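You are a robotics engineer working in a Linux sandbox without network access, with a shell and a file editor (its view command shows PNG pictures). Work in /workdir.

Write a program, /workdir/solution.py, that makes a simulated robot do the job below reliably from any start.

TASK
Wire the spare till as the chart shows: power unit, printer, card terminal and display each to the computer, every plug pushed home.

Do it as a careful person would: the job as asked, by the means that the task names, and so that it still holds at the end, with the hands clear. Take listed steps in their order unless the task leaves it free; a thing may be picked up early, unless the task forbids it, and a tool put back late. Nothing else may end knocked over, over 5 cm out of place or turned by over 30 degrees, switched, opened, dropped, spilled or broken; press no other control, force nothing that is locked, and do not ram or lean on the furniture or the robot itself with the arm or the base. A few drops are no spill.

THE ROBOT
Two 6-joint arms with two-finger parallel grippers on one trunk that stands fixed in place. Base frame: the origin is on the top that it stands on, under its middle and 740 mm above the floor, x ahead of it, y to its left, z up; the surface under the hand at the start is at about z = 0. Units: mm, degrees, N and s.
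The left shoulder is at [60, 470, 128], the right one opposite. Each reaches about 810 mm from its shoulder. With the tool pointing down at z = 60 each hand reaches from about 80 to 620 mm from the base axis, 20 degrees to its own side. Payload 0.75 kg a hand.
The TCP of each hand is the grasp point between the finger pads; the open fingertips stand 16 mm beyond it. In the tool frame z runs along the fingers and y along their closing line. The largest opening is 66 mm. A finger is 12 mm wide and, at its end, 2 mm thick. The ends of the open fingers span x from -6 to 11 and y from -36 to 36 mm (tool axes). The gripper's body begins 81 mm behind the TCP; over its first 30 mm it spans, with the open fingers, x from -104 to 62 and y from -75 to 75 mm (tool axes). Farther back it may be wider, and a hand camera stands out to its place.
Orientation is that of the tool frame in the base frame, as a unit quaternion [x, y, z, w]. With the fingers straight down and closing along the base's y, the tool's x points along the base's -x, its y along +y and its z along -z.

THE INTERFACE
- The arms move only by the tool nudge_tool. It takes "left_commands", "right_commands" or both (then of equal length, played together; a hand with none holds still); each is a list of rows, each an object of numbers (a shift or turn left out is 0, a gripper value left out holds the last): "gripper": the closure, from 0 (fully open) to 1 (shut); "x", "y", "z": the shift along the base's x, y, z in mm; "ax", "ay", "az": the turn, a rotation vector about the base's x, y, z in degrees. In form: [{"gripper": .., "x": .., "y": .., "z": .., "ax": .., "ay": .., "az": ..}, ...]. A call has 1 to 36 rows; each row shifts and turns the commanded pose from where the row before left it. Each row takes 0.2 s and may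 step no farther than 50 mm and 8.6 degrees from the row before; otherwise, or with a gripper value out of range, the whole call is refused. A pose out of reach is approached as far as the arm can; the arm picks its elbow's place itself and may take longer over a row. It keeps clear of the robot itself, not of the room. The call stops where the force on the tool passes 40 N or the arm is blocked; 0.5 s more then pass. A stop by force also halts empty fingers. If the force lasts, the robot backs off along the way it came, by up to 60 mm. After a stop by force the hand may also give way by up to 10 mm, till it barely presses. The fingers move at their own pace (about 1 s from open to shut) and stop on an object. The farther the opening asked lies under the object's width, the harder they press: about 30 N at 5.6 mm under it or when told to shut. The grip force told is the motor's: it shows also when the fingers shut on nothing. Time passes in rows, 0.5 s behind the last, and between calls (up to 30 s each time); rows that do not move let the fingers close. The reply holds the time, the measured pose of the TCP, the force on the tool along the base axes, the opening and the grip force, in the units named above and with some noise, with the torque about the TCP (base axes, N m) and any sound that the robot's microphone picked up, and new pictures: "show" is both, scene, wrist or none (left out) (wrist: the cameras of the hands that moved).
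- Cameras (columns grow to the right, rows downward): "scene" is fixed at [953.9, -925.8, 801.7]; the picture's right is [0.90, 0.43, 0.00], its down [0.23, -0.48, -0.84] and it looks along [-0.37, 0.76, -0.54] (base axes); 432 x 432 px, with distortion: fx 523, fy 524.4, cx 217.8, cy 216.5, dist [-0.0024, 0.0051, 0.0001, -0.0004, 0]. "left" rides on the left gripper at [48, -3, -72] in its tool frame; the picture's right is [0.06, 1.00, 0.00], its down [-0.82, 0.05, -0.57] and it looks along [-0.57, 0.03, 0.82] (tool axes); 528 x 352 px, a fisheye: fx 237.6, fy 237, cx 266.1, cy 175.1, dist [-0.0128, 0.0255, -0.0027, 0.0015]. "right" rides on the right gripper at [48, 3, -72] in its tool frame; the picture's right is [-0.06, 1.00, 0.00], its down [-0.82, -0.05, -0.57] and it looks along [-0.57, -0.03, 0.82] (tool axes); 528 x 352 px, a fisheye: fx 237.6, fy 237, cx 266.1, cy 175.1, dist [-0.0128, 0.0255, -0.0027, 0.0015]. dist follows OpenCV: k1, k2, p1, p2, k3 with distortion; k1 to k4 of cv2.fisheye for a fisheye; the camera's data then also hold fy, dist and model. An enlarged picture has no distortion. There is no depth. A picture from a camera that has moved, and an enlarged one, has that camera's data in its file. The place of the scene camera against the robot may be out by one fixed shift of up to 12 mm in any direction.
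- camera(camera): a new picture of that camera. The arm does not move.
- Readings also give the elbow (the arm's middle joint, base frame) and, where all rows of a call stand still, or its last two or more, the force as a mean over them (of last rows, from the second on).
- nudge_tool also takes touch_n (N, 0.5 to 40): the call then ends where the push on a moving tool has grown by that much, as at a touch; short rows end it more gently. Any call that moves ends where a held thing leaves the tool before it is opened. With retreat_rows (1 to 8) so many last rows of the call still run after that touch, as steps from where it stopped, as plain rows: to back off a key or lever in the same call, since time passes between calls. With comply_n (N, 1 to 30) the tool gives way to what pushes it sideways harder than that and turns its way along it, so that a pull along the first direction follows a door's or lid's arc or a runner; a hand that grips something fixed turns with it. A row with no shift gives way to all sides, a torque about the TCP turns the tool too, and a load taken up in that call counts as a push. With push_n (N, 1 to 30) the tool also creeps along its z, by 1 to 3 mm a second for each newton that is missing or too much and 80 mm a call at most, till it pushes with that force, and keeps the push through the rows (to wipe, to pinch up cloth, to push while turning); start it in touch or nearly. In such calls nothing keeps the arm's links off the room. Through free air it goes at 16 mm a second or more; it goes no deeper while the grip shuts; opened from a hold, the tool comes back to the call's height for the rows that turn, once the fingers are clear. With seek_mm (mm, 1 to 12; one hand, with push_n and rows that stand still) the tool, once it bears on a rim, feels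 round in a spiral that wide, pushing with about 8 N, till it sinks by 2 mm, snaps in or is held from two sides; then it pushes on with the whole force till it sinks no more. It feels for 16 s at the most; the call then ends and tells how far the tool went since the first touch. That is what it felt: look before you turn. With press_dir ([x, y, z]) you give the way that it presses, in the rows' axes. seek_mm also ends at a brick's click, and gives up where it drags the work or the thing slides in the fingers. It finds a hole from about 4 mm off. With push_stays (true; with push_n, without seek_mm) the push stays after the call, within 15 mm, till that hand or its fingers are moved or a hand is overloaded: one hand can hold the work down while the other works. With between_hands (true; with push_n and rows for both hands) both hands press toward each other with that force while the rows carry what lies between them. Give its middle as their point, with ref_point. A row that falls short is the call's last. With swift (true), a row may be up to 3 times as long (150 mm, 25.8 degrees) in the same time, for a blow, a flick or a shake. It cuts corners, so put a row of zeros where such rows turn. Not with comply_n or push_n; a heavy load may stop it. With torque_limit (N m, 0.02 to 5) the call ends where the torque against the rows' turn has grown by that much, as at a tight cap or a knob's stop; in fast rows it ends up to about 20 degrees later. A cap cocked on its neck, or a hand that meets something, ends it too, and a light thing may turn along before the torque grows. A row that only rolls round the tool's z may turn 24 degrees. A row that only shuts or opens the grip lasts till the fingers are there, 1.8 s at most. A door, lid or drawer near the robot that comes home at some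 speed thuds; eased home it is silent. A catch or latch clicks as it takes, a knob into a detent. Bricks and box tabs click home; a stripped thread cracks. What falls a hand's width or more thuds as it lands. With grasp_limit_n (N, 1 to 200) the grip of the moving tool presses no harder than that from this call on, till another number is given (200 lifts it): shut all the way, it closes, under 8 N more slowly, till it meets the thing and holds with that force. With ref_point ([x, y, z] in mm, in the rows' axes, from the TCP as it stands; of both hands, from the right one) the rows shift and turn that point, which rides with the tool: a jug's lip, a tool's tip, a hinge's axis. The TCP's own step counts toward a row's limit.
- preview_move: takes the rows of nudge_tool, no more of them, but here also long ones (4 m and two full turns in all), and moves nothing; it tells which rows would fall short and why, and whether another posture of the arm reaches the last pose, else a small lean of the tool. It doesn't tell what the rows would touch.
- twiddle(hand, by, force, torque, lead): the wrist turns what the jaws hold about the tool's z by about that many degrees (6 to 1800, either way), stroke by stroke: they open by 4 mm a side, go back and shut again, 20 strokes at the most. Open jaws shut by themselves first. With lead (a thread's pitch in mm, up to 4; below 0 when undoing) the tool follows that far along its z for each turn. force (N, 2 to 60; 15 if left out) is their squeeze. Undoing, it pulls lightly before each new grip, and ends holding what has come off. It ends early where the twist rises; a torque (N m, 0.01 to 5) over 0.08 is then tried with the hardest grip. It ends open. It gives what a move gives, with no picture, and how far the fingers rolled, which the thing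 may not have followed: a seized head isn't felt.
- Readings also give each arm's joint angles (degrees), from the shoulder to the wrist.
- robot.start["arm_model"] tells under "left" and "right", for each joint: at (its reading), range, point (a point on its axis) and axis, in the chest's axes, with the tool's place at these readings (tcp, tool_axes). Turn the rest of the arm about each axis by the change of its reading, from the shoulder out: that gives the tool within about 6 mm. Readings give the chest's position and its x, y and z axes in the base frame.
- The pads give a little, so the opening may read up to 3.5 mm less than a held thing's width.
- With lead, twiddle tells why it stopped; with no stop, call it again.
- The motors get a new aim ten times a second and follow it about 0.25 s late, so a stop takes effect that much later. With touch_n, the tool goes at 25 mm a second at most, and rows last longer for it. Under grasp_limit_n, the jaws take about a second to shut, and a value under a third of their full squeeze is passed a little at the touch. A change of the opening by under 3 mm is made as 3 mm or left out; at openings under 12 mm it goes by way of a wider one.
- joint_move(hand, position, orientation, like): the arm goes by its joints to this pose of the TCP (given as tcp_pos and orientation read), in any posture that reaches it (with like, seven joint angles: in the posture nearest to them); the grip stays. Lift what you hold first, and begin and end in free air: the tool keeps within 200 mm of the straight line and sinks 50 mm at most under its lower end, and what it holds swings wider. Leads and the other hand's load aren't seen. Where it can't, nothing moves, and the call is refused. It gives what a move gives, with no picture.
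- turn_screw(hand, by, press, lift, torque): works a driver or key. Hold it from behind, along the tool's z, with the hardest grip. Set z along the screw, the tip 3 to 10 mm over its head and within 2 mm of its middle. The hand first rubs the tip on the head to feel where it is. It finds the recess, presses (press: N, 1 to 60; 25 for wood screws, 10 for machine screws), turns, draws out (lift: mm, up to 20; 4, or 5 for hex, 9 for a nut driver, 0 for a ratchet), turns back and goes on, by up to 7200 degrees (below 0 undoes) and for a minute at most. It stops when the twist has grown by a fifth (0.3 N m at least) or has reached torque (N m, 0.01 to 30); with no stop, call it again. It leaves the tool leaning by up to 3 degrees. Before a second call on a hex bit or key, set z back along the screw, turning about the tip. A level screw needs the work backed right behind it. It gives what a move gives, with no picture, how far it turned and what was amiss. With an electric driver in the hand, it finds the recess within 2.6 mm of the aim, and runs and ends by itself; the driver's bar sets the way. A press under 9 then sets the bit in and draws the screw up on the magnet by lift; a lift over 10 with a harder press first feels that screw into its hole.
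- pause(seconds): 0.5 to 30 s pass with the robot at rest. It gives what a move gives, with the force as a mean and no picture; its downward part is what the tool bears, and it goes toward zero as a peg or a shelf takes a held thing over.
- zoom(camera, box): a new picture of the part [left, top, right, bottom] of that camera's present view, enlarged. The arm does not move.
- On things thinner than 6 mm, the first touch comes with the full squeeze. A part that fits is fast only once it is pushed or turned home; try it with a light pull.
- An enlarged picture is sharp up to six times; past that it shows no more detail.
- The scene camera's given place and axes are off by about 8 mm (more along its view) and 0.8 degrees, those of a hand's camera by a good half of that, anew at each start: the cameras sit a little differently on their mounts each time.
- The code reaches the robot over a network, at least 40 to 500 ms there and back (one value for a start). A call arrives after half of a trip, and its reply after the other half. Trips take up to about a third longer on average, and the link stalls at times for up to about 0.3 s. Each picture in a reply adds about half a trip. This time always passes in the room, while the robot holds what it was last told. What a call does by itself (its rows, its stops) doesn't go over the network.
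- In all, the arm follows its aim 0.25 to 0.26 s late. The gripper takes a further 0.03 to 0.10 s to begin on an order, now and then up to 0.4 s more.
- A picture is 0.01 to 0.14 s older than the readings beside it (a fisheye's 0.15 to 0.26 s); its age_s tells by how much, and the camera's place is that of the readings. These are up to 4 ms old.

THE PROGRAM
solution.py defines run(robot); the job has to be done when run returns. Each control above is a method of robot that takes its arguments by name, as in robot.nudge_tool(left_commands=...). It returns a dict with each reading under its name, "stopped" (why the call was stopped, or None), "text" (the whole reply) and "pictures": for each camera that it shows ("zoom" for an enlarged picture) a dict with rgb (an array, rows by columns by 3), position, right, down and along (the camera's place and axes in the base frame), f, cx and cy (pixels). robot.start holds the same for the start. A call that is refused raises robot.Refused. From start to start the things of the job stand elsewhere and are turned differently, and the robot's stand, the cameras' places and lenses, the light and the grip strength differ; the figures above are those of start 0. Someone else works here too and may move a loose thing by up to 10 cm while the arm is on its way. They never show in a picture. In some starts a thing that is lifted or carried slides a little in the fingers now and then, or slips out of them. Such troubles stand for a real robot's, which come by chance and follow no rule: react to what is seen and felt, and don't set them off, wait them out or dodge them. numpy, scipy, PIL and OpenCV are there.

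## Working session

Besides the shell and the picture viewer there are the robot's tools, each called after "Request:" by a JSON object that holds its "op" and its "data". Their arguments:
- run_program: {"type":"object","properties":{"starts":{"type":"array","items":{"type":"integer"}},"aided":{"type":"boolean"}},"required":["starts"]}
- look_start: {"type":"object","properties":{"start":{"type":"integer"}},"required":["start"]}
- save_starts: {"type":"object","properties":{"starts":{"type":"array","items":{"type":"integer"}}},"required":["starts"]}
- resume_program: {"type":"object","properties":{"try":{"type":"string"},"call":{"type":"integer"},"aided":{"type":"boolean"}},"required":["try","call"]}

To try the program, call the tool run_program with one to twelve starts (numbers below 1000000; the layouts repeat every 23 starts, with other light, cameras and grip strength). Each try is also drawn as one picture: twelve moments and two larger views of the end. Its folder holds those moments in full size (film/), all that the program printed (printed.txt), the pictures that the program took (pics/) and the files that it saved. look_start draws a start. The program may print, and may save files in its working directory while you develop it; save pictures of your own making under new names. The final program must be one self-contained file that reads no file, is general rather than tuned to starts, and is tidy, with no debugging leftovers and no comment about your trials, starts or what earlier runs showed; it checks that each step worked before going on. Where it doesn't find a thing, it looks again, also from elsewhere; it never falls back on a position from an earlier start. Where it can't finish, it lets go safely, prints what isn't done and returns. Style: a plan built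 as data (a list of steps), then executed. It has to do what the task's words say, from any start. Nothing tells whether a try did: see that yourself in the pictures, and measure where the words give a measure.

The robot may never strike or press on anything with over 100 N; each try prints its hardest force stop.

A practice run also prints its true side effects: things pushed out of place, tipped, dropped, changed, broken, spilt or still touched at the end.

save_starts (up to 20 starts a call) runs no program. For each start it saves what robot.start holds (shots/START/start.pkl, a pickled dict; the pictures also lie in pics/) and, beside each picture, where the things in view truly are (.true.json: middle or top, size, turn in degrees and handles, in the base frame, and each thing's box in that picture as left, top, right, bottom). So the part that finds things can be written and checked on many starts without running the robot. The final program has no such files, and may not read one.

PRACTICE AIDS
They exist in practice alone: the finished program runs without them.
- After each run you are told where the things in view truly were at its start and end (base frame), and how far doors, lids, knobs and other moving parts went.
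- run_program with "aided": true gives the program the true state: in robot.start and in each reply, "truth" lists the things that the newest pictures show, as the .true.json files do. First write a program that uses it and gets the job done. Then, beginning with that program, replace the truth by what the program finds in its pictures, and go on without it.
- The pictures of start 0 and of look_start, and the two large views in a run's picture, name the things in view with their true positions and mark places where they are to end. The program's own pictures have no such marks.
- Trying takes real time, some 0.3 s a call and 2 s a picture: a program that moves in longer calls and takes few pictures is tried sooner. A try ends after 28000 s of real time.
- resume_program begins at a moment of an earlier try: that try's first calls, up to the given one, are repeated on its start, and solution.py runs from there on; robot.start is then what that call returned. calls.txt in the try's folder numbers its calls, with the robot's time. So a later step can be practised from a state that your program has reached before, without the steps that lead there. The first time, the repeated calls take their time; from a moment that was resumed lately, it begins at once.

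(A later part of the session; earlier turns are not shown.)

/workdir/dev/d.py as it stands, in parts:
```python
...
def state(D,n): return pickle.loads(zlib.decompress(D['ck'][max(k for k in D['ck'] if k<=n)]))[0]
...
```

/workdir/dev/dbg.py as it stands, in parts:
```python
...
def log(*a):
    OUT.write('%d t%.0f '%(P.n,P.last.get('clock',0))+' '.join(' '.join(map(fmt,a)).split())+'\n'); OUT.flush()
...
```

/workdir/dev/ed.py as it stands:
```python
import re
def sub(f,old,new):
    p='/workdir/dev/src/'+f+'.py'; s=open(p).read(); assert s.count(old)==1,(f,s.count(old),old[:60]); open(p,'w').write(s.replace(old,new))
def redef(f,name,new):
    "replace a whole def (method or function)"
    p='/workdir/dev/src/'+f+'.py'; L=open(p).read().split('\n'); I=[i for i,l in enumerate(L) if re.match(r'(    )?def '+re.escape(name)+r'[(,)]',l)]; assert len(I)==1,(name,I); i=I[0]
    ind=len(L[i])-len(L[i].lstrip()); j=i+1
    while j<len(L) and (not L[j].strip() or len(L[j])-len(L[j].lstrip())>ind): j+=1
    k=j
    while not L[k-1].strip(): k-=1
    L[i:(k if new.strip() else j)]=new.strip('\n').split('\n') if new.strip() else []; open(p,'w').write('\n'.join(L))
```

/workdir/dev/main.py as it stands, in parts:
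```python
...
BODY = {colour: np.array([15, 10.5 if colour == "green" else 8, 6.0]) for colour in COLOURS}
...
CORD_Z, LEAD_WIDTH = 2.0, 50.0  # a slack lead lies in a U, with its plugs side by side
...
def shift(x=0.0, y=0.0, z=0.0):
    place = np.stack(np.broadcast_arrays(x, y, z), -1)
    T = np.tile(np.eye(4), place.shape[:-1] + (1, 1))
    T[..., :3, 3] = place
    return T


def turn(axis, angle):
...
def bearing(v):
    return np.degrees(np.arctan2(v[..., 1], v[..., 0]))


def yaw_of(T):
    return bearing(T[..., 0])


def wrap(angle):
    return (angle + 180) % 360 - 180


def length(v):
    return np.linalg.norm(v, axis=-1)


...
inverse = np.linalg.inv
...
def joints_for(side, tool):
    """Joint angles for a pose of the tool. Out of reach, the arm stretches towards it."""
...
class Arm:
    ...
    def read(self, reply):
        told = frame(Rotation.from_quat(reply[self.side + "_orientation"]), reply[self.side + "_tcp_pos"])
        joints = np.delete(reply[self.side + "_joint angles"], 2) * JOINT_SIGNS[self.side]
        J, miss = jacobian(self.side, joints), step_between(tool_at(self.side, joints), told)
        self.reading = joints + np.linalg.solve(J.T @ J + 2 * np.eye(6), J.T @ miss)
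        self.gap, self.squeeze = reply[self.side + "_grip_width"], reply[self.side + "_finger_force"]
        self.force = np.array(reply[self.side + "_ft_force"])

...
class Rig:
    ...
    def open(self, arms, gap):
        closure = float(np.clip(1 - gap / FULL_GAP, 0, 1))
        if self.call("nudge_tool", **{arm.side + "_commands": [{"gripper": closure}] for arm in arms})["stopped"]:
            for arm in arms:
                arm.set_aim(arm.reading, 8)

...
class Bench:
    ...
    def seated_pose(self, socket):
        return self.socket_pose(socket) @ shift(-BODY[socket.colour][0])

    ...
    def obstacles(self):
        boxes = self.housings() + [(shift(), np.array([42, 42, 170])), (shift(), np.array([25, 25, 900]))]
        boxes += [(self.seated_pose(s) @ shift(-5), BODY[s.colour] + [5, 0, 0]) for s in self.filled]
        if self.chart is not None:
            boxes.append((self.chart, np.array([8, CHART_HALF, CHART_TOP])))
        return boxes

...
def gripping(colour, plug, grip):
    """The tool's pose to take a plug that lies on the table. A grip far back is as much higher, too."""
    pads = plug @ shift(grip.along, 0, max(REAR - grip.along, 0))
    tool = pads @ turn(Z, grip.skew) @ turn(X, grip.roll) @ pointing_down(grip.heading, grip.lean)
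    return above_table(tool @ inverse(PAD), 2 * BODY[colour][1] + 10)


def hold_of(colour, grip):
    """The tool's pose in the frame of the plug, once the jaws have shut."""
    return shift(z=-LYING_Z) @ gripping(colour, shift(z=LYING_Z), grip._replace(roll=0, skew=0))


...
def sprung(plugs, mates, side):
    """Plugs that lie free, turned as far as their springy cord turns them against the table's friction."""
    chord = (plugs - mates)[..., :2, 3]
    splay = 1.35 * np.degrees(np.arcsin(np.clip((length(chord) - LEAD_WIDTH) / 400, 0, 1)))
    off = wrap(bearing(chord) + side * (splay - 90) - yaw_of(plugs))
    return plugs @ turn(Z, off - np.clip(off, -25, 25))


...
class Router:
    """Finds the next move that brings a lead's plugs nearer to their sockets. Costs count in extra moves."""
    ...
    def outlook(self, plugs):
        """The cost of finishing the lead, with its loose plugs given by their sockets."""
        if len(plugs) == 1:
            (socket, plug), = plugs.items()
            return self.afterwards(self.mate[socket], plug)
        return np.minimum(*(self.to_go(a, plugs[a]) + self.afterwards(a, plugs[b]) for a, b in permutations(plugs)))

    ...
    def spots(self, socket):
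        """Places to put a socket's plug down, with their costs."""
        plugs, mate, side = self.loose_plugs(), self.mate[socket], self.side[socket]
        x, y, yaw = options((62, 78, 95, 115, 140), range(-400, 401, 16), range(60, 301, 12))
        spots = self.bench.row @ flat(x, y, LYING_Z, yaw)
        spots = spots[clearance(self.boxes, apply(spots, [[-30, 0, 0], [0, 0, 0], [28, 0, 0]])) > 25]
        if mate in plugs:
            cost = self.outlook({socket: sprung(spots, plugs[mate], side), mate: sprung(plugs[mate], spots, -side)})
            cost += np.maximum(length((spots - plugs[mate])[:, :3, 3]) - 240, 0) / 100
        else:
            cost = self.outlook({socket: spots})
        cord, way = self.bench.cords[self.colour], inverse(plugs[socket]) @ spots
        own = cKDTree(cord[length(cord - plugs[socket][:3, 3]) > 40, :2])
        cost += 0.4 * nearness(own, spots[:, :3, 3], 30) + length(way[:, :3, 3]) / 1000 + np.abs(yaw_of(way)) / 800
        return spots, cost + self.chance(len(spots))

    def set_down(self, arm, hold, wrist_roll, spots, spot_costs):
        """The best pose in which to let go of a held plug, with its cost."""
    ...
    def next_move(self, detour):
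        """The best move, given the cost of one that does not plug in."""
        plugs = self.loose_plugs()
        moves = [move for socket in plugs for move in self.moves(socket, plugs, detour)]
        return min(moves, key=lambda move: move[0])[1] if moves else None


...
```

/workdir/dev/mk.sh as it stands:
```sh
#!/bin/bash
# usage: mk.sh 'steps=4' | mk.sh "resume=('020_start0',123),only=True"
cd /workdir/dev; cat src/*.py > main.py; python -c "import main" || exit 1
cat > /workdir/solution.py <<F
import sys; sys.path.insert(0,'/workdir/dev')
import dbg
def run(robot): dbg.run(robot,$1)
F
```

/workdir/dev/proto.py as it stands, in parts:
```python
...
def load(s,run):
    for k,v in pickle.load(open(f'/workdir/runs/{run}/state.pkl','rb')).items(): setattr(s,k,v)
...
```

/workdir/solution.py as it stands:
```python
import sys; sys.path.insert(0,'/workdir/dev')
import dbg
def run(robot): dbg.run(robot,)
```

```bash
cd /workdir/dev; cat > t6.py <<'E'
import re,glob,numpy as np
from main import wrap
num=lambda s:np.array([float(x) for x in re.findall(r'-?\d+\.?\d*',s)])
R=[]
for f in sorted(glob.glob('/workdir/runs/0[56]*/log.txt')):
    L=open(f).read().split('\n')
    I=[i for i,l in enumerate(L) if ' PICK ' in l]
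    for i,j in zip(I,I[1:]):
        a,b=(L[k].split(' PICK ')[1] for k in (i,j))
        if a.split()[1]!=b.split()[1] or not any('! snap' in m for m in L[i:j]): continue
        try: ta,tb=(num([m for m in L[k:] if ' hold ' in m][0].split('gap')[1])[1:].reshape(-1,5) for k in (i,j))
        except IndexError: continue
        if len(ta)<2 or len(tb)<2: continue
        a,b=num(a),num(b); before=ta[np.hypot(*(ta[:,:2]-a[:2]).T).argmax()]; m=tb[np.hypot(*(tb[:,:2]-b[:2]).T).argmax()]
        ch=before[:2]-m[:2]; side=-1 if ch[1]>0 else 1
        nat=np.degrees(np.arctan2(ch[1],ch[0]))+side*(1.35*np.degrees(np.arcsin(np.clip((np.hypot(*ch)-50)/400,0,1)))-90)
        R.append((side*wrap(before[3]-nat),side*wrap(b[2]-nat),np.hypot(*ch),np.hypot(*(before[:2]-b[:2]))))
R=np.array(R)
for lo in range(-120,120,15):
    r=R[(R[:,0]>=lo)&(R[:,0]<lo+15)]
    if len(r): print(lo,len(r),np.percentile(r[:,1],[10,50,90]).round(),np.median(r[:,2:],0).round())
E
python t6.py
```

```text
-120 8 [-32. -22. -18.] [177.  15.]
-105 17 [-37. -28. -18.] [120.  15.]
-90 4 [-33. -24. -10.] [131.  15.]
-75 4 [-66. -53. -33.] [131.   9.]
-60 3 [-54. -53. -48.] [118.   4.]
-45 23 [-47. -39. -32.] [103.   7.]
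-30 70 [-37. -30. -20.] [121.   7.]
-15 29 [-26. -20.  -8.] [128.   5.]
0 11 [-22.  -4.   6.] [157.   6.]
15 2 [-11.  -1.   9.] [141.   5.]
30 1 [-12. -12. -12.] [127.   7.]
```

```bash
cd /workdir/dev; cp main.py main_old.py; cat > e.py <<'E'
from ed import *
redef('e_grips','sprung','''def sprung(plugs, mates, side, kept=1.0):
    """Free plugs, as their springy cord turns them. Friction keeps a share of their turn against it, up to a limit."""
    chord = (plugs - mates)[..., :2, 3]
    splay = 1.35 * np.degrees(np.arcsin(np.clip((length(chord) - LEAD_WIDTH) / 400, 0, 1)))
    off = wrap(bearing(chord) + side * (splay - 90) - yaw_of(plugs))
    return plugs @ turn(Z, off - np.clip(kept * off, -25, 25))
''')
sub('e_grips','''            cost = self.outlook({socket: sprung(spots, plugs[mate], side), mate: sprung(plugs[mate], spots, -side)})
''','''            cost = self.outlook({socket: sprung(spots, plugs[mate], side, 0.55),
                                 mate: sprung(plugs[mate], spots, -side)})
''')
sub('e_grips','''            cost = self.outlook({socket: spots})
''','''            cost = self.outlook({socket: sprung(spots, self.bench.seated_pose(mate), side, 0.27)})
''')
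sub('d_bench','''        boxes += [(self.seated_pose(s) @ shift(-5), BODY[s.colour] + [5, 0, 0]) for s in self.filled]
        if self.chart''','''        boxes += [(self.seated_pose(s) @ shift(-5), BODY[s.colour] + [5, 0, 0]) for s in self.filled]
        boxes += [(self.seated_pose(s) @ shift(-33, 0, -1), np.array([8, 3, 3])) for s in self.filled]  # stiff cords
        if self.chart''')
E
python e.py; ./mk.sh ''; cat > t7.py <<'E'
from d import *
import re
M.DBG=lambda *a:None
xyy=lambda p:np.r_[p[:2,3],M.yaw_of(p)%360].round()
for run in sys.argv[1:]:
    D=dict(ck=pickle.load(open(f'/workdir/runs/{run}/ck.pkl','rb'))); L=open(f'/workdir/runs/{run}/log.txt').read().split('\n')
    for i,l in enumerate(L):
        if ' PICK ' not in l or not re.search('yellow|green',l): continue
        n=int(l.split()[0]); f=state(D,n); c=l.split()[4]; r=Router(f.bench,c,f.chance); m=r.next_move(.6)
        was=[x for x in L[i:] if ' PUT ' in x or ' PLUG ' in x][0].split(' ',2)[2]
        new='PLUG'
        if m.spots:
            h=hold_of(c,m.grip); roll=joints_for(m.arm.side,gripping(c,m.plug,m.grip))[5]; cost,t=r.set_down(m.arm,h,roll,*m.spots); new=(round(cost,2),xyy(t@inverse(h)))
        print(run[9:],n,l.split(' ',3)[3],was[:50],'=>',m.arm.side,xyy(m.plug)[1],np.array(m.grip),new)
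E
python t7.py 067_start1004 067_start280 067_start1008 067_start279 | sed 's/np.float64//;s/array//;s/  */ /g'
```

```text
1004 563 left yellow [553. 56. 196.] [ -2. 180. -37. 0. 0.] PUT left [ 488.4 -82. 22.5 -164.8 36.6 129. ] => left 56.0 [ -2. 180. -37. 0. 0.] ((1.7), ([487., -69., 108.]))
1004 595 right yellow [481. -85. 152.] [-11. 0. 4. 0. 0.] PLUG right (yellow computer) => left 106.0 [ -2. 180. 0. 0. 0.] ((1.18), ([487., 107., 204.]))
1004 639 left yellow [498. 106. 123.] [ -2. 180. 0. 0. 0.] PUT left [ 492.6 106.4 18.1 -179.6 0.3 167.8] => left 106.0 [ -2. 180. 0. 0. 0.] ((0.61), ([487., 108., 228.]))
1004 671 left yellow [484. 109. 129.] [ -2. 180. 0. 0. 0.] PUT left [ 493.6 106.2 18.1 -179.6 0.2 167.8] => left 109.0 [ -2. 180. 0. 0. 0.] ((0.59), ([487., 108., 228.]))
1004 699 left yellow [486. 110. 133.] [ -2. 180. 0. 0. 0.] PUT left [ 491.8 106.7 18.2 -179.4 -0.2 167.9] => left 110.0 [ -2. 180. 0. 0. 0.] ((0.58), ([487., 108., 228.]))
1004 730 left yellow [485. 108. 134.] [ -2. 180. 0. 0. 0.] PUT left [ 492. 106.7 18.1 -179.5 0. 167.8] => left 108.0 [ -2. 180. 0. 0. 0.] ((0.57), ([487., 108., 228.]))
1004 758 left yellow [486. 109. 135.] [ -2. 180. 0. 0. 0.] PUT left [ 491.9 106.7 18. -179.8 0. 168. ] => left 109.0 [ -2. 180. 0. 0. 0.] ((0.57), ([487., 108., 228.]))
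1004 802 left yellow [486. 110. 139.] [ -2. 180. 0. 0. 0.] PUT left [ 492.3 107.8 18.1 -179.6 -0. 179.7] => left 110.0 [ -2. 180. 0. 0. 0.] ((0.59), ([487., 108., 252.]))
1004 845 left yellow [483. 111. 138.] [ -2. 180. 0. 0. 0.] PUT left [ 492.3 91.9 18.2 -179.2 0.1 -179.6] => left 111.0 [ -2. 180. 0. 0. 0.] ((0.6), ([487., 92., 240.]))
1004 888 left yellow [482. 92. 140.] [-9. 0. -4. 5. 18.] PLUG left (yellow card terminal) => left 92.0 [-9. 0. -4. 5. 18.] PLUG
1004 965 left green [538. 129. 230.] [-2. 0. 12. 0. -9.] PUT left [482.2 -16.7 21.2 167.5 -13.4 -9.1] => left 129.0 [-2. 0. 12. 0. -9.] ((2.19), ([487., -4., 180.]))
1004 998 left green [475. 168. 151.] [-9. 0. -6. 0. 9.] PLUG left (green display) => left 168.0 [-9. 0. -6. 0. 9.] PLUG
1004 1053 right green [485. -21. 210.] [-11. 0. 10. -5. 0.] PLUG right (green computer) => right -21.0 [-11. 0. 10. -5. 0.] PLUG
280 578 left yellow [547. 76. 232.] [ -2. 180. -37. 5. -18.] PUT left [ 493.2 -48.1 22.4 -165.6 36.6 116.5] => left 106.0 [-9. 0. 0. 0. 0.] PLUGTraceback (most recent call last):
  File "/workdir/dev/t7.py", line 12, in <module>
    if m.spots:
       ^^^^^^^
AttributeError: 'NoneType' object has no attribute 'spots'
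```

```bash
cd /workdir/dev && wc -l src/*.py && cat src/f_job.py
```

```text
   254 src/a_base.py
   410 src/b_vision.py
   262 src/c_rig.py
   279 src/d_bench.py
   391 src/e_grips.py
   766 src/f_job.py
  2362 total
# -------------------------------------------------------------------------------------------- skills

CHART_ASIDE = flat(122, 0, 0, 0)  # between the shoulders, where it leaves both arms the most room
CARRY_Z = 82.0  # a held plug passes over those that are plugged in
FIRM_PUSH = 30.0  # N
# What each hand looks at to learn its errors, in the row's frame and on its own side.
CALIBRATION_TARGETS = ((0, 250, 50), (0, 60, 50), (130, 30, 0), (130, 220, 0), (0, 160, 50), (0, -20, 50))
GRIP_TOLERANCE = (1, 1.5, 1, 3, 2, 3)
LOOSE_HOLD, KNOWN_HOLD = (5, 1, 4, 1, 8, 1), (3, .5, 2, .5, 6, .5)  # how far a plug may sit off in the fingers


class Insertion:
    """Guides a held plug into its socket."""

    def __init__(self, bench, arm, socket, hold):
        self.rig, self.bench, self.arm, self.socket, self.colour = bench.rig, bench, arm, socket, socket.colour
        self.hold, self.pose = hold, bench.socket_pose(socket)
        self.tilt = best_entry(bench, arm, socket, hold)[1]
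        self.drag, self.pushes, self.pitches = arm.force, 0, cycle((0, -2, 2, -4))
        self.stretched = arm.reach_room(self.tool(3)) < 35

    @property
    def feasible(self):
        return best_entry(self.bench, self.arm, self.socket, self.hold)[0] < 4

    @property
    def tip(self):
        return inverse(self.hold) @ tip_of(self.colour)

    @property
    def place(self):
        """Where the tip is, in the socket's frame."""
        return (inverse(self.pose) @ self.arm.pose @ self.tip)[:3, 3]

    def tool(self, depth, y=0.0, z=0.0, pitch=0.0):
        """The tool's pose for a place of the tip, pitched further where the elbow would be too straight to steer."""
        tools = self.pose @ shift(depth, y, z) @ turn(Y, pitch + np.arange(0, 15, 0.25)) @ self.tilt @ inverse(self.tip)
        home = TIP[self.colour][0]
        room = np.interp(depth, (-11, 0, home, home + 10), (1.5, 8.3, 11, 17.2))
        return tools[np.minimum(self.arm.reach_room(tools), room).argmax()]

    def see_socket(self, search, spread):
        arm = self.arm
        view = self.rig.hand_view(arm, arm.box_round(apply(self.pose, [0, 0, 10]), 26 + search))
        view.hidden |= view.cover([apply(arm.pose @ inverse(self.hold), corners) for corners in
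                                   (CORNERS * BODY[self.colour], plug_solids(self.colour)[2][0])], 5)
        pose, share = fit_socket(view, self.colour, self.pose, search, np.repeat([spread, spread / 30], 3))
        if share > 0.45:
            self.pose = pose
            self.bench.note(arm, view, apply(pose, [0, 0, LABEL_UP]), self.socket)
        return share > 0.45

    def sight(self):
        """Comes nearer in steps, looking at the plug and the socket. Tells whether the socket was made out."""
        seen, holds = 0, [self.hold]
        for depth in (-23, -16, -10):
            self.rig.glide(self.arm, self.tool(depth), 5)
            holds.append(see_hold(self.rig, self.arm, self.colour, holds[0], KNOWN_HOLD))
            self.hold = medoid(holds)
            if not self.feasible:
                return False
            seen += self.see_socket(*((12, 8), (4, 3), (3, 2))[seen])
        return seen > 1

    def line_up(self, offset):
        for depth in (-6, -3, -1, -9, -6, -3, -1, -9, -5, -2):
            self.rig.glide(self.arm, self.tool(depth, *offset), 5)
            DBG("near", self.place)
            if self.place[0] > -4.5 and np.abs(self.place[1:] - offset).max() < 0.6:
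                return

    def enter(self, offset):
        """Feels for the opening with a light push. Tells whether the tip went in."""
        self.line_up(offset)
        self.drag = self.arm.force
        for force, rows in ((1.2, 5), (4, 2), (7, 2), (10, 2)):
            goal = self.tool(2.5 + self.stretched * force / 4, *offset)
            stopped = self.rig.press(self.arm, goal, self.tip, force * self.pose[:3, X], rows)
            DBG("enter", int(force - 1), self.place)
            if stopped or self.place[0] > 3:
                break
        return self.place[0] > 2.2

    def may_push(self, level, drift):
        depth, _, z = self.place
        return not self.rig.heard("snap") and 1 < depth < TIP[self.colour][0] + 7 and abs(z - level) < drift

    def push_steadily(self):
        """Pushes in long strokes that only bend the elbow, since a stretched arm rears when its joints turn back."""
        _, y, level = self.place
        for beyond, force in ((-2.5, 12), (0, 18), (1.5, 22), (3, 26)):
            goal = self.tool(TIP[self.colour][0] + beyond, y, np.clip(level, -0.8, 0.5))
            if not self.may_push(level, 4) or self.rig.press(self.arm, goal, self.tip, force * self.pose[:3, X], 5):
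                return
            DBG("push", force, untwist(inverse(self.pose) @ self.arm.pose @ self.tip), (self.drag - self.arm.force) @ self.pose[:3, :3], self.rig.sounds, "steady")

    def push_rocking(self, pitch):
        """Pushes ever harder, keeping the plug level and at last rocking it."""
        arm, inward, level, rocking = self.arm, self.pose[:3, X], self.place[2], cycle((-2.5, 0, 2.5, 0))
        force, trim = 8.0, np.zeros(3)
        for _ in range(16):
            if not self.may_push(level, 8):
                return
            depth, y, z = self.place
            dip = np.clip(2 * (z - level), -5, 5)
            goal = self.tool(depth + 1.5, y, z, pitch - dip + (next(rocking) if force > 18 else 0))
            stopped = self.rig.press(arm, goal, self.tip, force * inward + trim)
            DBG("push", force, untwist(inverse(self.pose) @ arm.pose @ self.tip), (self.drag - arm.force) @ self.pose[:3, :3], self.rig.sounds)
            trim = np.clip(trim + 0.5 * np.clip(force * inward - (self.drag - arm.force), -6, 6), -8, 8)
            if stopped:
                force, trim = 14.0, np.zeros(3)
            elif self.place[0] < depth + 1.2:
                force = min(force + (4 if force < 18 else 2.5), FIRM_PUSH)

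    def push_home(self):
        """Pushes in another way each time. Tells whether the plug snapped home."""
        self.pushes += 1
        if self.stretched and self.pushes % 2:
            self.push_steadily()
        else:
            self.push_rocking(next(self.pitches))
        self.rig.press(self.arm, self.arm.pose, self.tip, np.zeros(3))
        return self.rig.heard("snap")

    def withdraw(self):
        """Draws out a plug that has not snapped. Tells whether it came out under a light pull."""
        for force in (0, 4, 8, 12):
            if self.place[0] > 1:
                self.rig.press(self.arm, self.tool(self.place[0] - 5), self.tip, -force * self.pose[:3, X], 4)
        return self.place[0] < 3

    def run(self):
        """Tells whether the plug is home. If it is not, it is still held, outside the socket if it came out."""
        self.rig.sounds, outside = "", self.place[0] < 1
        for offset in ((0, 0), (0, 0), (0, 1), (0, -1), (1, 0), (-1, 0)):
            if outside and not (self.feasible and self.sight()):
                continue
            if (not outside or self.enter(offset)) and self.push_home():
                return True
            outside = self.withdraw()
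            if outside:
                self.rig.glide(self.arm, self.tool(-20), 4)
                self.rig.fix_aim(self.arm)
                self.hold = see_hold(self.rig, self.arm, self.colour, self.hold, LOOSE_HOLD)
        return False


def see_hold(rig, arm, colour, hold, spread):
    """Measures how a plug sits in the fingers. Gives the tool's pose in the plug's frame."""
    view = rig.hand_view(arm, arm.box_round(apply(arm.pose @ inverse(hold), [2, 0, 0]), 30))
    fits = []
    for along, pitch in ((0, 0), (-6, 0), (6, 0), (0, -15), (0, 15), (0, -35), (0, 35)):
        fits.append(refine_plug(view, colour, arm.pose @ inverse(hold) @ shift(along) @ turn(Y, pitch), spread))
        if fits[-1][1] > 0.7:
            break
    plug, share, _ = max(fits, key=lambda fit: fit[1])
    if share < 0.4 or arm.gap < 8:
        raise Trouble("the plug is not in the fingers")
    return inverse(plug) @ arm.pose


class Fitter:
    """Does the steps of the plan."""

    def __init__(self, robot):
        self.rig = Rig(robot)
        self.bench = Bench(self.rig)
        self.chart_home, self.snags = None, dict.fromkeys(COLOURS, 0)
        self.doubtful = set()  # sockets in which a plug may have been left without a snap
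        self.setbacks, self.dice = 0, np.random.default_rng(0)

    def chance(self, count):
        """Noise for the planners' costs, so that what has failed is tried in another way."""
        return 0.2 * min(self.setbacks, 4) * self.dice.random(count)

    def attempt(self, purpose, skill, arguments, tries):
        """Does a step, and again if it fails. Tells whether it worked."""
        self.setbacks = 0
        for _ in range(tries):
            try:
                skill(self, *arguments)
                return True
            except (Trouble, self.rig.robot.Refused) as trouble:
                print(f"Setback in trying to {purpose}: {trouble}")
                self.setbacks += 1
                self.let_go()
        return False

    # Getting about

    def travel(self, arm, tool, pace=28, floor=0):
        """Goes up as far as needed, across or round a corner, and down to a pose. The other arm makes way first."""
        for other in self.rig.arms:
            if other is not arm and length(tool[:3, 3] - tool_at(arm.side, arm.rest)[:3, 3]) > 1:
                self.park(other)
        boxes, ends = self.bench.obstacles(), np.array([arm.pose, tool])
        ways = []
        for corner, level in product((0, 1, 2), max(min(ends[:, 2, 3]), floor) + np.r_[0:260:15]):
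            up, over = joints_for(arm.side, shift(z=np.maximum(level - ends[:, 2, 3], 0)) @ ends)
            via = (up, np.r_[over[0], up[1:]], np.r_[up[0], over[1:]])[corner]
            passed = np.r_[arm.course(up, via, 12), arm.course(via, over, 12)]
            room = arm_clearance(boxes, arm.side, passed, arm.gap).min()
            ways.append((min(room, 16) - level / 200 - 6 * (corner > 0), [up, via, over]))
            if room > 16:
                break
        here = arm.joints
        for stop in max(ways, key=lambda way: way[0])[1] + [joints_for(arm.side, tool)]:
            if np.abs(stop - here).max() > 0.3:
                self.rig.follow({arm: arm.course(arm.joints, stop, pace)}, 0)
            here = stop

    def park(self, *arms):
        for arm in arms or self.rig.arms:
            if np.abs(arm.joints - arm.rest).max() > 12:
                self.travel(arm, tool_at(arm.side, arm.rest), 36, CARRY_Z)
                self.rig.fix_aim(arm)

    def look_at(self, target, arm=None):
        """Takes a hand to a place from which it sees a point, and gives its view."""
        arm = arm or min(self.rig.arms, key=lambda arm: length(target - shoulder(arm.side)))
        back = -200 if abs(self.bench.local(target)[1]) > ROW_HALF else 100
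        x, y, z, lean = options(range(back, 201, 33), range(-660, 661, 20), (105, 135), (0, -15, -30))
        places = apply(self.bench.row, np.stack([x, y, z], 1))
        sight = target - places
        tools = shift(*places.T) @ pointing_down(bearing(sight), lean)
        joints = joints_for(arm.side, tools)
        cost = (shortfall(arm.reach_room(tools), 15) + shortfall(arm.joint_room(joints) - 4, 8)
                + shortfall(arm_clearance(self.bench.obstacles(), arm.side, joints, FULL_GAP) - 15, 30)
                + np.abs(length(sight[:, :2]) + sight[:, 2] + 3 * lean - 65) / 200 - lean / 150 + self.chance(len(x)))
        if arm.gap < FULL_GAP - 5:
            self.rig.open([arm], FULL_GAP)
        self.travel(arm, tools[cost.argmin()])
        self.rig.play({arm: [arm.aim]})
        return self.rig.hand_view(arm, WIDE_BOX)

    def release(self, arm):
        self.rig.open([arm], arm.gap + 13)
        self.rig.glide(arm, shift(z=HOVER) @ arm.pose)

    def lay_down(self, arm):
        """Lowers a held plug to the table, or lays a hanging lead along the open table."""
        bench = self.bench
        if arm.gap > 8:
            self.rig.glide(arm, above_table(shift(z=-400) @ arm.pose, arm.gap + 12, 10), 8)
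        elif arm.gap > 0.4 and arm.pose[2, 3] > CARRY_Z:
            middle, home = bench.local([shoulder(arm.side) / 10, shoulder(arm.side)])[:, 1]
            points = apply(bench.row @ flat(85, middle, 0, -90 * np.sign(home)), LAYING[:, :3, 3])
            tools = pinching(arm, shift(*points.T), bearing(points - shoulder(arm.side)) - arm.joints[5], 0)
            self.travel(arm, tools[0], 20)
            self.rig.glide(arm, tools, 14)

    def let_go(self):
        """After a setback: lays down whatever a hand holds, and takes the hands away."""
        for arm, _ in product(sorted(self.rig.arms, key=lambda arm: -arm.squeeze), range(3)):
            try:
                if arm.squeeze > 5:
                    self.lay_down(arm)
                if arm.squeeze > 5 or arm.pose[2, 3] < HOVER:
                    self.release(arm)
                self.park(arm)
            except (Trouble, self.rig.robot.Refused):
                self.rig.open([arm], arm.gap + 13)

    # Finding things

    def wide_views(self):
        """The hands' views of the table's middle, from its far side and from its near side."""
        for (x, y), arm in product(((540, 260), (500, 180), (560, 380), (70, 250)), self.rig.arms):
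            place = np.array([x, y * SIDES[arm.side], 182])
            tool = shift(*place) @ pointing_down(bearing([300, 0, 0] - place), -10)
            if arm_clearance(self.bench.obstacles(), arm.side, joints_for(arm.side, tool), FULL_GAP) > 16:
                self.travel(arm, tool)
                yield self.rig.hand_view(arm, WIDE_BOX)

    def find_row(self):
        rig, bench = self.rig, self.bench
        for arm in rig.arms:
            rig.fix_aim(arm)
        rig.follow({arm: np.linspace(arm.joints, arm.rest, 17)[1:] for arm in rig.arms})
        scene, most = rig.scene_view(lattice((-80, 680), (-520, 520), (0, 330))), 0
        bench.chart = find_chart(scene)
        for row, labels in map(find_computer, chain([scene], self.wide_views())):
            DBG("row", row, labels)
            if labels > most:
                bench.first_row, most = row, labels
            if most > 2:
                break
        if not most:
            raise Trouble("the computer's sockets are not in sight")
        bench.row = bench.first_row
        bench.note_labels(None, scene)
        bench.hide_devices(scene, 5)
        rays = {colour: [bench.scene_ray(plug[:3, 3]) for plug in find_plugs(scene, colour, bench.on_table)[:2]]
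                for colour in COLOURS}
        for arm in rig.arms:
            self.calibrate_arm(arm, rays)

    def calibrate_mount(self, arm):
        shots = []
        for gap in (13, 36, FULL_GAP):
< truncated lines 309-481 >
...))
        shifts = guesses * [1, 1, 0] + guesses[:, 2:] * slant / slant[2]
        match = sample(likeness, view.project(piece + shifts[:, None]), 0.3).mean(1)
        best = (match - (length(guesses[:, :2]) / 40) ** 2 - guesses[:, 2] / 300).argmax()
        DBG("cord", shifts[best], match[best])
        if match[best] < (0.29 if self.setbacks else 0.45):  # a device may hide most of it
            raise Trouble("the cord is not where it was seen")
        return shifts[best]

    def pinch_cord(self, colour, pinch):
        rig, arm = self.rig, pinch.arm
        rig.open([arm], PINCH_GAP)
        self.travel(arm, pinch.lift[1], floor=CARRY_Z)
        rig.play({arm: [arm.aim]}, 0)
        x, y, height = self.see_cord(colour, pinch)
        on_table, level = shift(x, y) @ above_table(pinch.lift[0], 4, 0), height - 7
        for _ in range(3):
            for above, pace in ((22, 10), (13, 5), (7, 5)):
                rig.glide(arm, shift(z=max(level, 0) + above) @ on_table, pace)
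            rig.sink(arm, on_table[2, 3] + (level if level > 2 else -14), on_table[2, 3])
            rig.open([arm], 0)
            DBG("pinched", arm.gap, (arm.pose - on_table)[:3, 3], arm.force)
            if 0.6 < arm.gap < 5:
                return
            level = height + 3 if arm.gap >= 5 else level - 9
            rig.open([arm], PINCH_GAP)
        raise Trouble("the fingers did not get the cord alone")

    def haul(self, colour, haul):
        """Lifts a lead by its bend, so that its plugs hang free, and lays it down."""
        rig, arm = self.rig, haul.pinch.arm
        self.pinch_cord(colour, haul.pinch)
        rig.glide(arm, haul.pinch.lift[1:], 18, 2)
        rig.glide(arm, haul.swing, 20, 4)
        if haul.lay is not None:
            self.bench.laid[colour] = apply(haul.lay, SLACK_LEAD)
        rig.glide(arm, haul.laying, 14)
        slipped = arm.gap < 0.4
        self.release(arm)
        if slipped:
            raise Trouble("the cord has slipped out of the fingers")

    def tug(self, colour, wanted):
        """Draws the part of a lead near a point onto open table."""
        tug = cheapest(Hauler(self.bench, colour, self.chance).tugs(wanted))
        if tug is None:
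            raise Trouble("the lead is out of sight or out of reach")
        self.haul(colour, tug)

    def lift_off(self, colour):
        """Takes a lead off a device by a piece that lies on the table, and lays it along the open strip's middle."""
        bench = self.bench
        piece = bench.open_piece(colour, self.chance)

        def costs(lays):
            x, way = bench.local(apply(lays, [[0, 0, 0], [-BEND_BACK, 0, 0]]))[..., 0], inverse(piece) @ lays
            return ((x - 95) ** 2).sum(1) / 300 + length(way[:, :3, 3]) / 200 + np.abs(yaw_of(way)) / 45

        haul = cheapest(Hauler(bench, colour, self.chance).hauls(piece, costs, np.inf))
        if haul is None:
            self.tug(colour, piece[:3, 3])
        else:
            self.haul(colour, haul)

    def move_lead(self, colour, goal_costs):
        """Hauls a lead, with one hand or with both in turn, to where a cost is least."""
        bench, relay_cost = self.bench, 0.6
        for _ in range(6):
            self.find_lead(colour, lambda: bench.bend(colour) is not None or bench.overhangs(colour))
            bend, anchors = bench.bend(colour, 15), [*bench.plugs, bench.row]
            if bench.overhangs(colour):
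                self.tug(colour, bench.farthest(colour, bench.row @ shift(-1e5)))
            elif bend is None and bench.draped(colour):
                self.lift_off(colour)
            elif bend is None:
                self.tug(colour, bench.farthest(colour, anchors[self.setbacks % len(anchors)]))
            elif haul := cheapest(Hauler(bench, colour, self.chance).hauls(bend, goal_costs, relay_cost)):
                self.haul(colour, haul)
                if haul.final:
                    return
                relay_cost *= 3
            else:
                self.tug(colour, bend[:3, 3])
        raise Trouble("the lead does not get there")

    def clear_away(self, colour):
        """Takes a lead beyond the end of the row where its device stands, to a place of its own."""
        bench = self.bench
        side = np.sign(sum(map(bench.along.get, bench.sockets(colour))))

        def costs(lays):
            points = apply(lays, SLACK_LEAD[::3])
            x, y, _ = np.moveaxis(bench.local(points), -1, 0)
            short = ROW_HALF + np.interp(x, (20, 80), (70, 0)) - side * y
            cost = (np.maximum(short, 0) / 40 + np.hypot(2 * (x - 110), y) / 1000).mean(1)
            cost += np.maximum(x - TABLE_FRONT + 40, np.abs(y) - TABLE_HALF + 60).max(1).clip(0) / 100
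            cost += 0.3 * (1 + side * lays[:, :3, X] @ bench.row[:3, Y])  # best with the plugs towards the middle
            points = points[cost < 3]
            cost[cost < 3] += (3 * nearness(bench.clutter(colour), points, 50) + 0.3 * ~bench.in_sight(points)).mean(1)
            return cost

        self.move_lead(colour, costs)

    def lay_out(self, colour):
        self.move_lead(colour, lambda lays: Router(self.bench, colour, self.chance).lay_costs(lays))

    # Plugs

    def gripping_as_seen(self, arm, colour, plug, grip):
        """The tool's pose for a grip. It follows a plug that a twist in its cord rolls, as far as there is room."""
        table = apply(plug, CORNERS * BODY[colour])[:, 2].min()
        roll = np.degrees(np.arcsin(plug[2, Y]))
        lying = flat(*plug[:2, 3], apply(plug, [grip.along, 0, 0])[2] - table, yaw_of(plug))
        tools = shift(z=table) @ gripping(colour, lying @ turn(X, np.linspace(roll * (abs(roll) > 6), 0, 6)), grip)
        joints = joints_for(arm.side, tools)
        room = np.min([arm.reach_room(tools), arm.joint_room(joints),
                       arm_clearance(self.bench.obstacles(), arm.side, joints, arm.gap)], 0)
        return tools[np.minimum(room, 3).argmax()]

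    def pick(self, arm, colour, plug, grip):
        """Takes a plug off the table, guided by the hand's camera. Gives the tool's pose in the plug's frame."""
        rig, bench = self.rig, self.bench
        rig.open([arm], jaw_gap(colour, grip))
        self.travel(arm, shift(z=HOVER) @ gripping(colour, plug, grip), floor=CARRY_Z)
        rig.play({arm: [arm.aim]}, 0)
        view = rig.hand_view(arm, arm.box_round(plug[:3, 3], 65))
        bench.hide_devices(view, 12)
        near = find_plugs(view, colour, lambda points: length(points - plug[:3, 3]) < 35)
        seen = min(near, key=lambda found: length(step_between(plug, found)), default=plug)
        seen, share, _ = refine_plug(view, colour, seen, (5, 5, 5, 4, 4, 4))
        if share < 0.4 or length(step_between(plug, seen)[[0, 1, 5]]) > 28:
            raise Trouble("the plug is not where it was seen")
        bench.note(arm, view, seen[:3, 3], bench.scene_ray(plug[:3, 3]))

        rig.glide(arm, shift(z=15) @ self.gripping_as_seen(arm, colour, seen, grip))
        view = rig.hand_view(arm, arm.box_round(seen[:3, 3], 36))
        seen, share, _ = refine_plug(view, colour, seen, (4, 4, 4, 3, 3, 3))
        if share < 0.4:
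            raise Trouble("the plug is not between the fingers")
        rig.settle(arm, self.gripping_as_seen(arm, colour, seen, grip), PAD, GRIP_TOLERANCE)
        if seen[2, X] < -0.08:  # its springy cord lifts its rear, so it is pressed flat in a light grip
            rig.open([arm], 2 * BODY[colour][1] - 2)
            rig.sink(arm, arm.pose[2, 3] - 10, arm.pose[2, 3])
            DBG("flattened", arm.gap, arm.squeeze, arm.pose)
        rig.open([arm], 0)
        if abs(arm.gap + 1.3 - 2 * BODY[colour][1]) > 1.6:
            raise Trouble(f"the jaws shut to {arm.gap} mm, which is not the plug's width")
        if bench.clutter(colour).query((seen @ tip_of(colour))[:2, 3])[0] < 12:
            rig.glide(arm, shift(*-20 * seen[:2, X], 6) @ arm.pose)  # out from under another cord
        rig.glide(arm, shift(z=HOVER) @ arm.pose)
        return see_hold(rig, arm, colour, hold_of(colour, grip), LOOSE_HOLD)

    def put_down(self, arm, tool):
        self.travel(arm, shift(z=HOVER) @ tool, 16, CARRY_Z)
        self.rig.glide(arm, shift(z=1) @ tool, 8)
        self.release(arm)

    def plug_in(self, arm, socket, hold):
        """Tells whether the plug went home. If it did not, it is still held."""
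        insertion = Insertion(self.bench, arm, socket, hold)
        if not insertion.feasible:
            return False
        self.travel(arm, shift(z=15) @ insertion.tool(-24), 16, CARRY_Z)
        return self.insert(insertion)

    def insert(self, insertion):
        self.doubtful.add(insertion.socket)
        home = insertion.run()
        if home or insertion.place[0] > 0:
            self.release(insertion.arm)
            if not home:
                raise Trouble("the plug sticks in its socket without having snapped home")
            self.bench.filled.add(insertion.socket)
        self.doubtful.discard(insertion.socket)
        return home

    def reseat(self, socket):
        """Looks whether a plug has been left in a socket, and pushes it home unless it sits flush."""
        rig, bench, colour = self.rig, self.bench, socket.colour
        _, arm, lean, _ = min(entry_choices(bench, socket), key=lambda choice: choice[0])
        grip = rear_grip(lean)
        rig.open([arm], FULL_GAP)
        self.travel(arm, shift(z=HOVER) @ gripping(colour, bench.seated_pose(socket), grip), floor=CARRY_Z)
        rig.play({arm: [arm.aim]})
        view = rig.hand_view(arm, arm.box_round(bench.socket_pose(socket)[:3, 3], 55))
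        seated = fit_label(view, colour, bench.socket_pose(socket), (8, 8, 8, .3, .3, .3))[0] @ shift(-BODY[colour][0])
        plug, _, share = max((fit_plug(view, colour, seated @ shift(-out), (6, 1, 1e-3, 1, 1, 3)) for out in (0, 4, 8)),
                             key=lambda fit: fit[2])
        out = -(inverse(seated) @ plug)[0, 3]
        DBG("reseat", out, share, seated, plug)
        if share < 0.4 or out > TIP[colour][0]:
            self.doubtful.discard(socket)
        elif out < 1.8:
            self.doubtful.discard(socket)
            bench.filled.add(socket)
        else:
            rig.open([arm], jaw_gap(colour, grip))
            rig.settle(arm, self.gripping_as_seen(arm, colour, plug, grip), PAD, GRIP_TOLERANCE)
            rig.open([arm], 0)
            insertion = Insertion(bench, arm, socket, inverse(plug) @ arm.pose)
            insertion.pose = plug @ shift(out + BODY[colour][0])
            insertion.pose[:3, :3] = seated[:3, :3]
            if not self.insert(insertion):
                raise Trouble("the plug has come out again")

    def move_plug(self, router, move):
        """Takes a plug into its socket, or else to a better place. Tells whether it went home."""
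        arm, socket, plug, grip, spots = move
        hold = self.pick(arm, socket.colour, plug, grip)
        if not spots:
            if self.plug_in(arm, socket, hold):
                return True
            hold, spots = see_hold(self.rig, arm, socket.colour, hold, LOOSE_HOLD), router.spots(socket)
        self.put_down(arm, router.set_down(arm, hold, arm.joints[5], *spots)[1])
        return False

    def rearrange(self, colour):
        seated = [self.bench.seated_pose(socket) for socket in self.bench.filled if socket.colour == colour]
        if seated:
            self.tug(colour, self.bench.farthest(colour, seated[0]))
        else:
            self.lay_out(colour)

    def connect(self, colour):
        """Plugs a lead in. The more often its plugs have been shifted in vain, the more awkward a grip will do."""
        bench, detour = self.bench, 0.6
        for socket in self.doubtful & set(bench.sockets(colour)):
            self.reseat(socket)
        if self.setbacks > 1 and bench.loose(colour):
            self.rearrange(colour)
        while bench.loose(colour):
            if detour > 2.5:
                raise Trouble("a plug does not come to lie so that it can be plugged in")
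            found = self.find_lead(colour, lambda: len(bench.plugs) == bench.loose(colour), self.setbacks == 1)
            router = Router(bench, colour, self.chance)
            move = router.next_move(detour) if found else None
            detour += 0.45
            if move is None:
                self.rearrange(colour)
            elif self.move_plug(router, move):
                detour = 0.6

    def inspect(self):
        """Sees that each plug is still in its socket, with a hand's camera where the scene camera does not show it."""
        bench = self.bench
        self.park()
        scene = bench.table_view()
        for socket in sorted(bench.filled):
            place = bench.seated_pose(socket)[:3, 3]
            if not bench.shows_plug(scene, socket) and not bench.shows_plug(self.look_at(place), socket):
                bench.filled.remove(socket)


# ---------------------------------------------------------------------------------------------- plan

Step = namedtuple("Step", "purpose skill arguments tries")

SURVEY = [Step("find the computer", Fitter.find_row, (), 2),
          Step("stand the chart clear of the arms", Fitter.set_chart_aside, (), 3),
          Step("find the other devices", Fitter.find_devices, (), 3),
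          Step("see how the leads lie", Fitter.find_snags, (), 2)]


def wiring_plan(snags, cramped):
    """Leads that would later be handed over a plugged one are cleared away first, the freer of two before the other."""
    near, far = (sorted(pair, key=snags.get) for pair in (("blue", "red"), ("green", "yellow")))
    cleared, near = (far + near[:1], near[::-1]) if cramped else (far, near)
    plan = [Step(f"clear the {colour} lead away", Fitter.clear_away, (colour,), 4) for colour in cleared]
    for colour in near + ["yellow", "green"]:
        plan += [Step(f"lay the {colour} lead before its sockets", Fitter.lay_out, (colour,), 4),
                 Step(f"connect the {DEVICES[colour]}", Fitter.connect, (colour,), 5)]
    plan += [Step("inspect the plugs", Fitter.inspect, (), 2)]
    plan += [Step(f"finish connecting the {DEVICES[colour]}", Fitter.connect, (colour,), 3) for colour in COLOURS]
    plan += [Step("put the chart back", Fitter.put_chart_back, (), 4), Step("clear the hands", Fitter.park, (), 2)]
    return plan


def execute(fitter, plan):
    """Does the steps in turn. Tells whether the job can go on, which needs the computer to have been found."""
    for step in plan:
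        if not fitter.attempt(*step):
            print(f"Not done: {step.purpose}")
        if fitter.bench.row is None:
            return False
    return True


def run(robot):
    fitter = Fitter(robot)
    if execute(fitter, SURVEY):
        execute(fitter, wiring_plan(fitter.snags, fitter.bench.cramped))
    for colour in COLOURS:
        if fitter.bench.loose(colour):
            print(f"Not done: the {DEVICES[colour]} is not connected")
```

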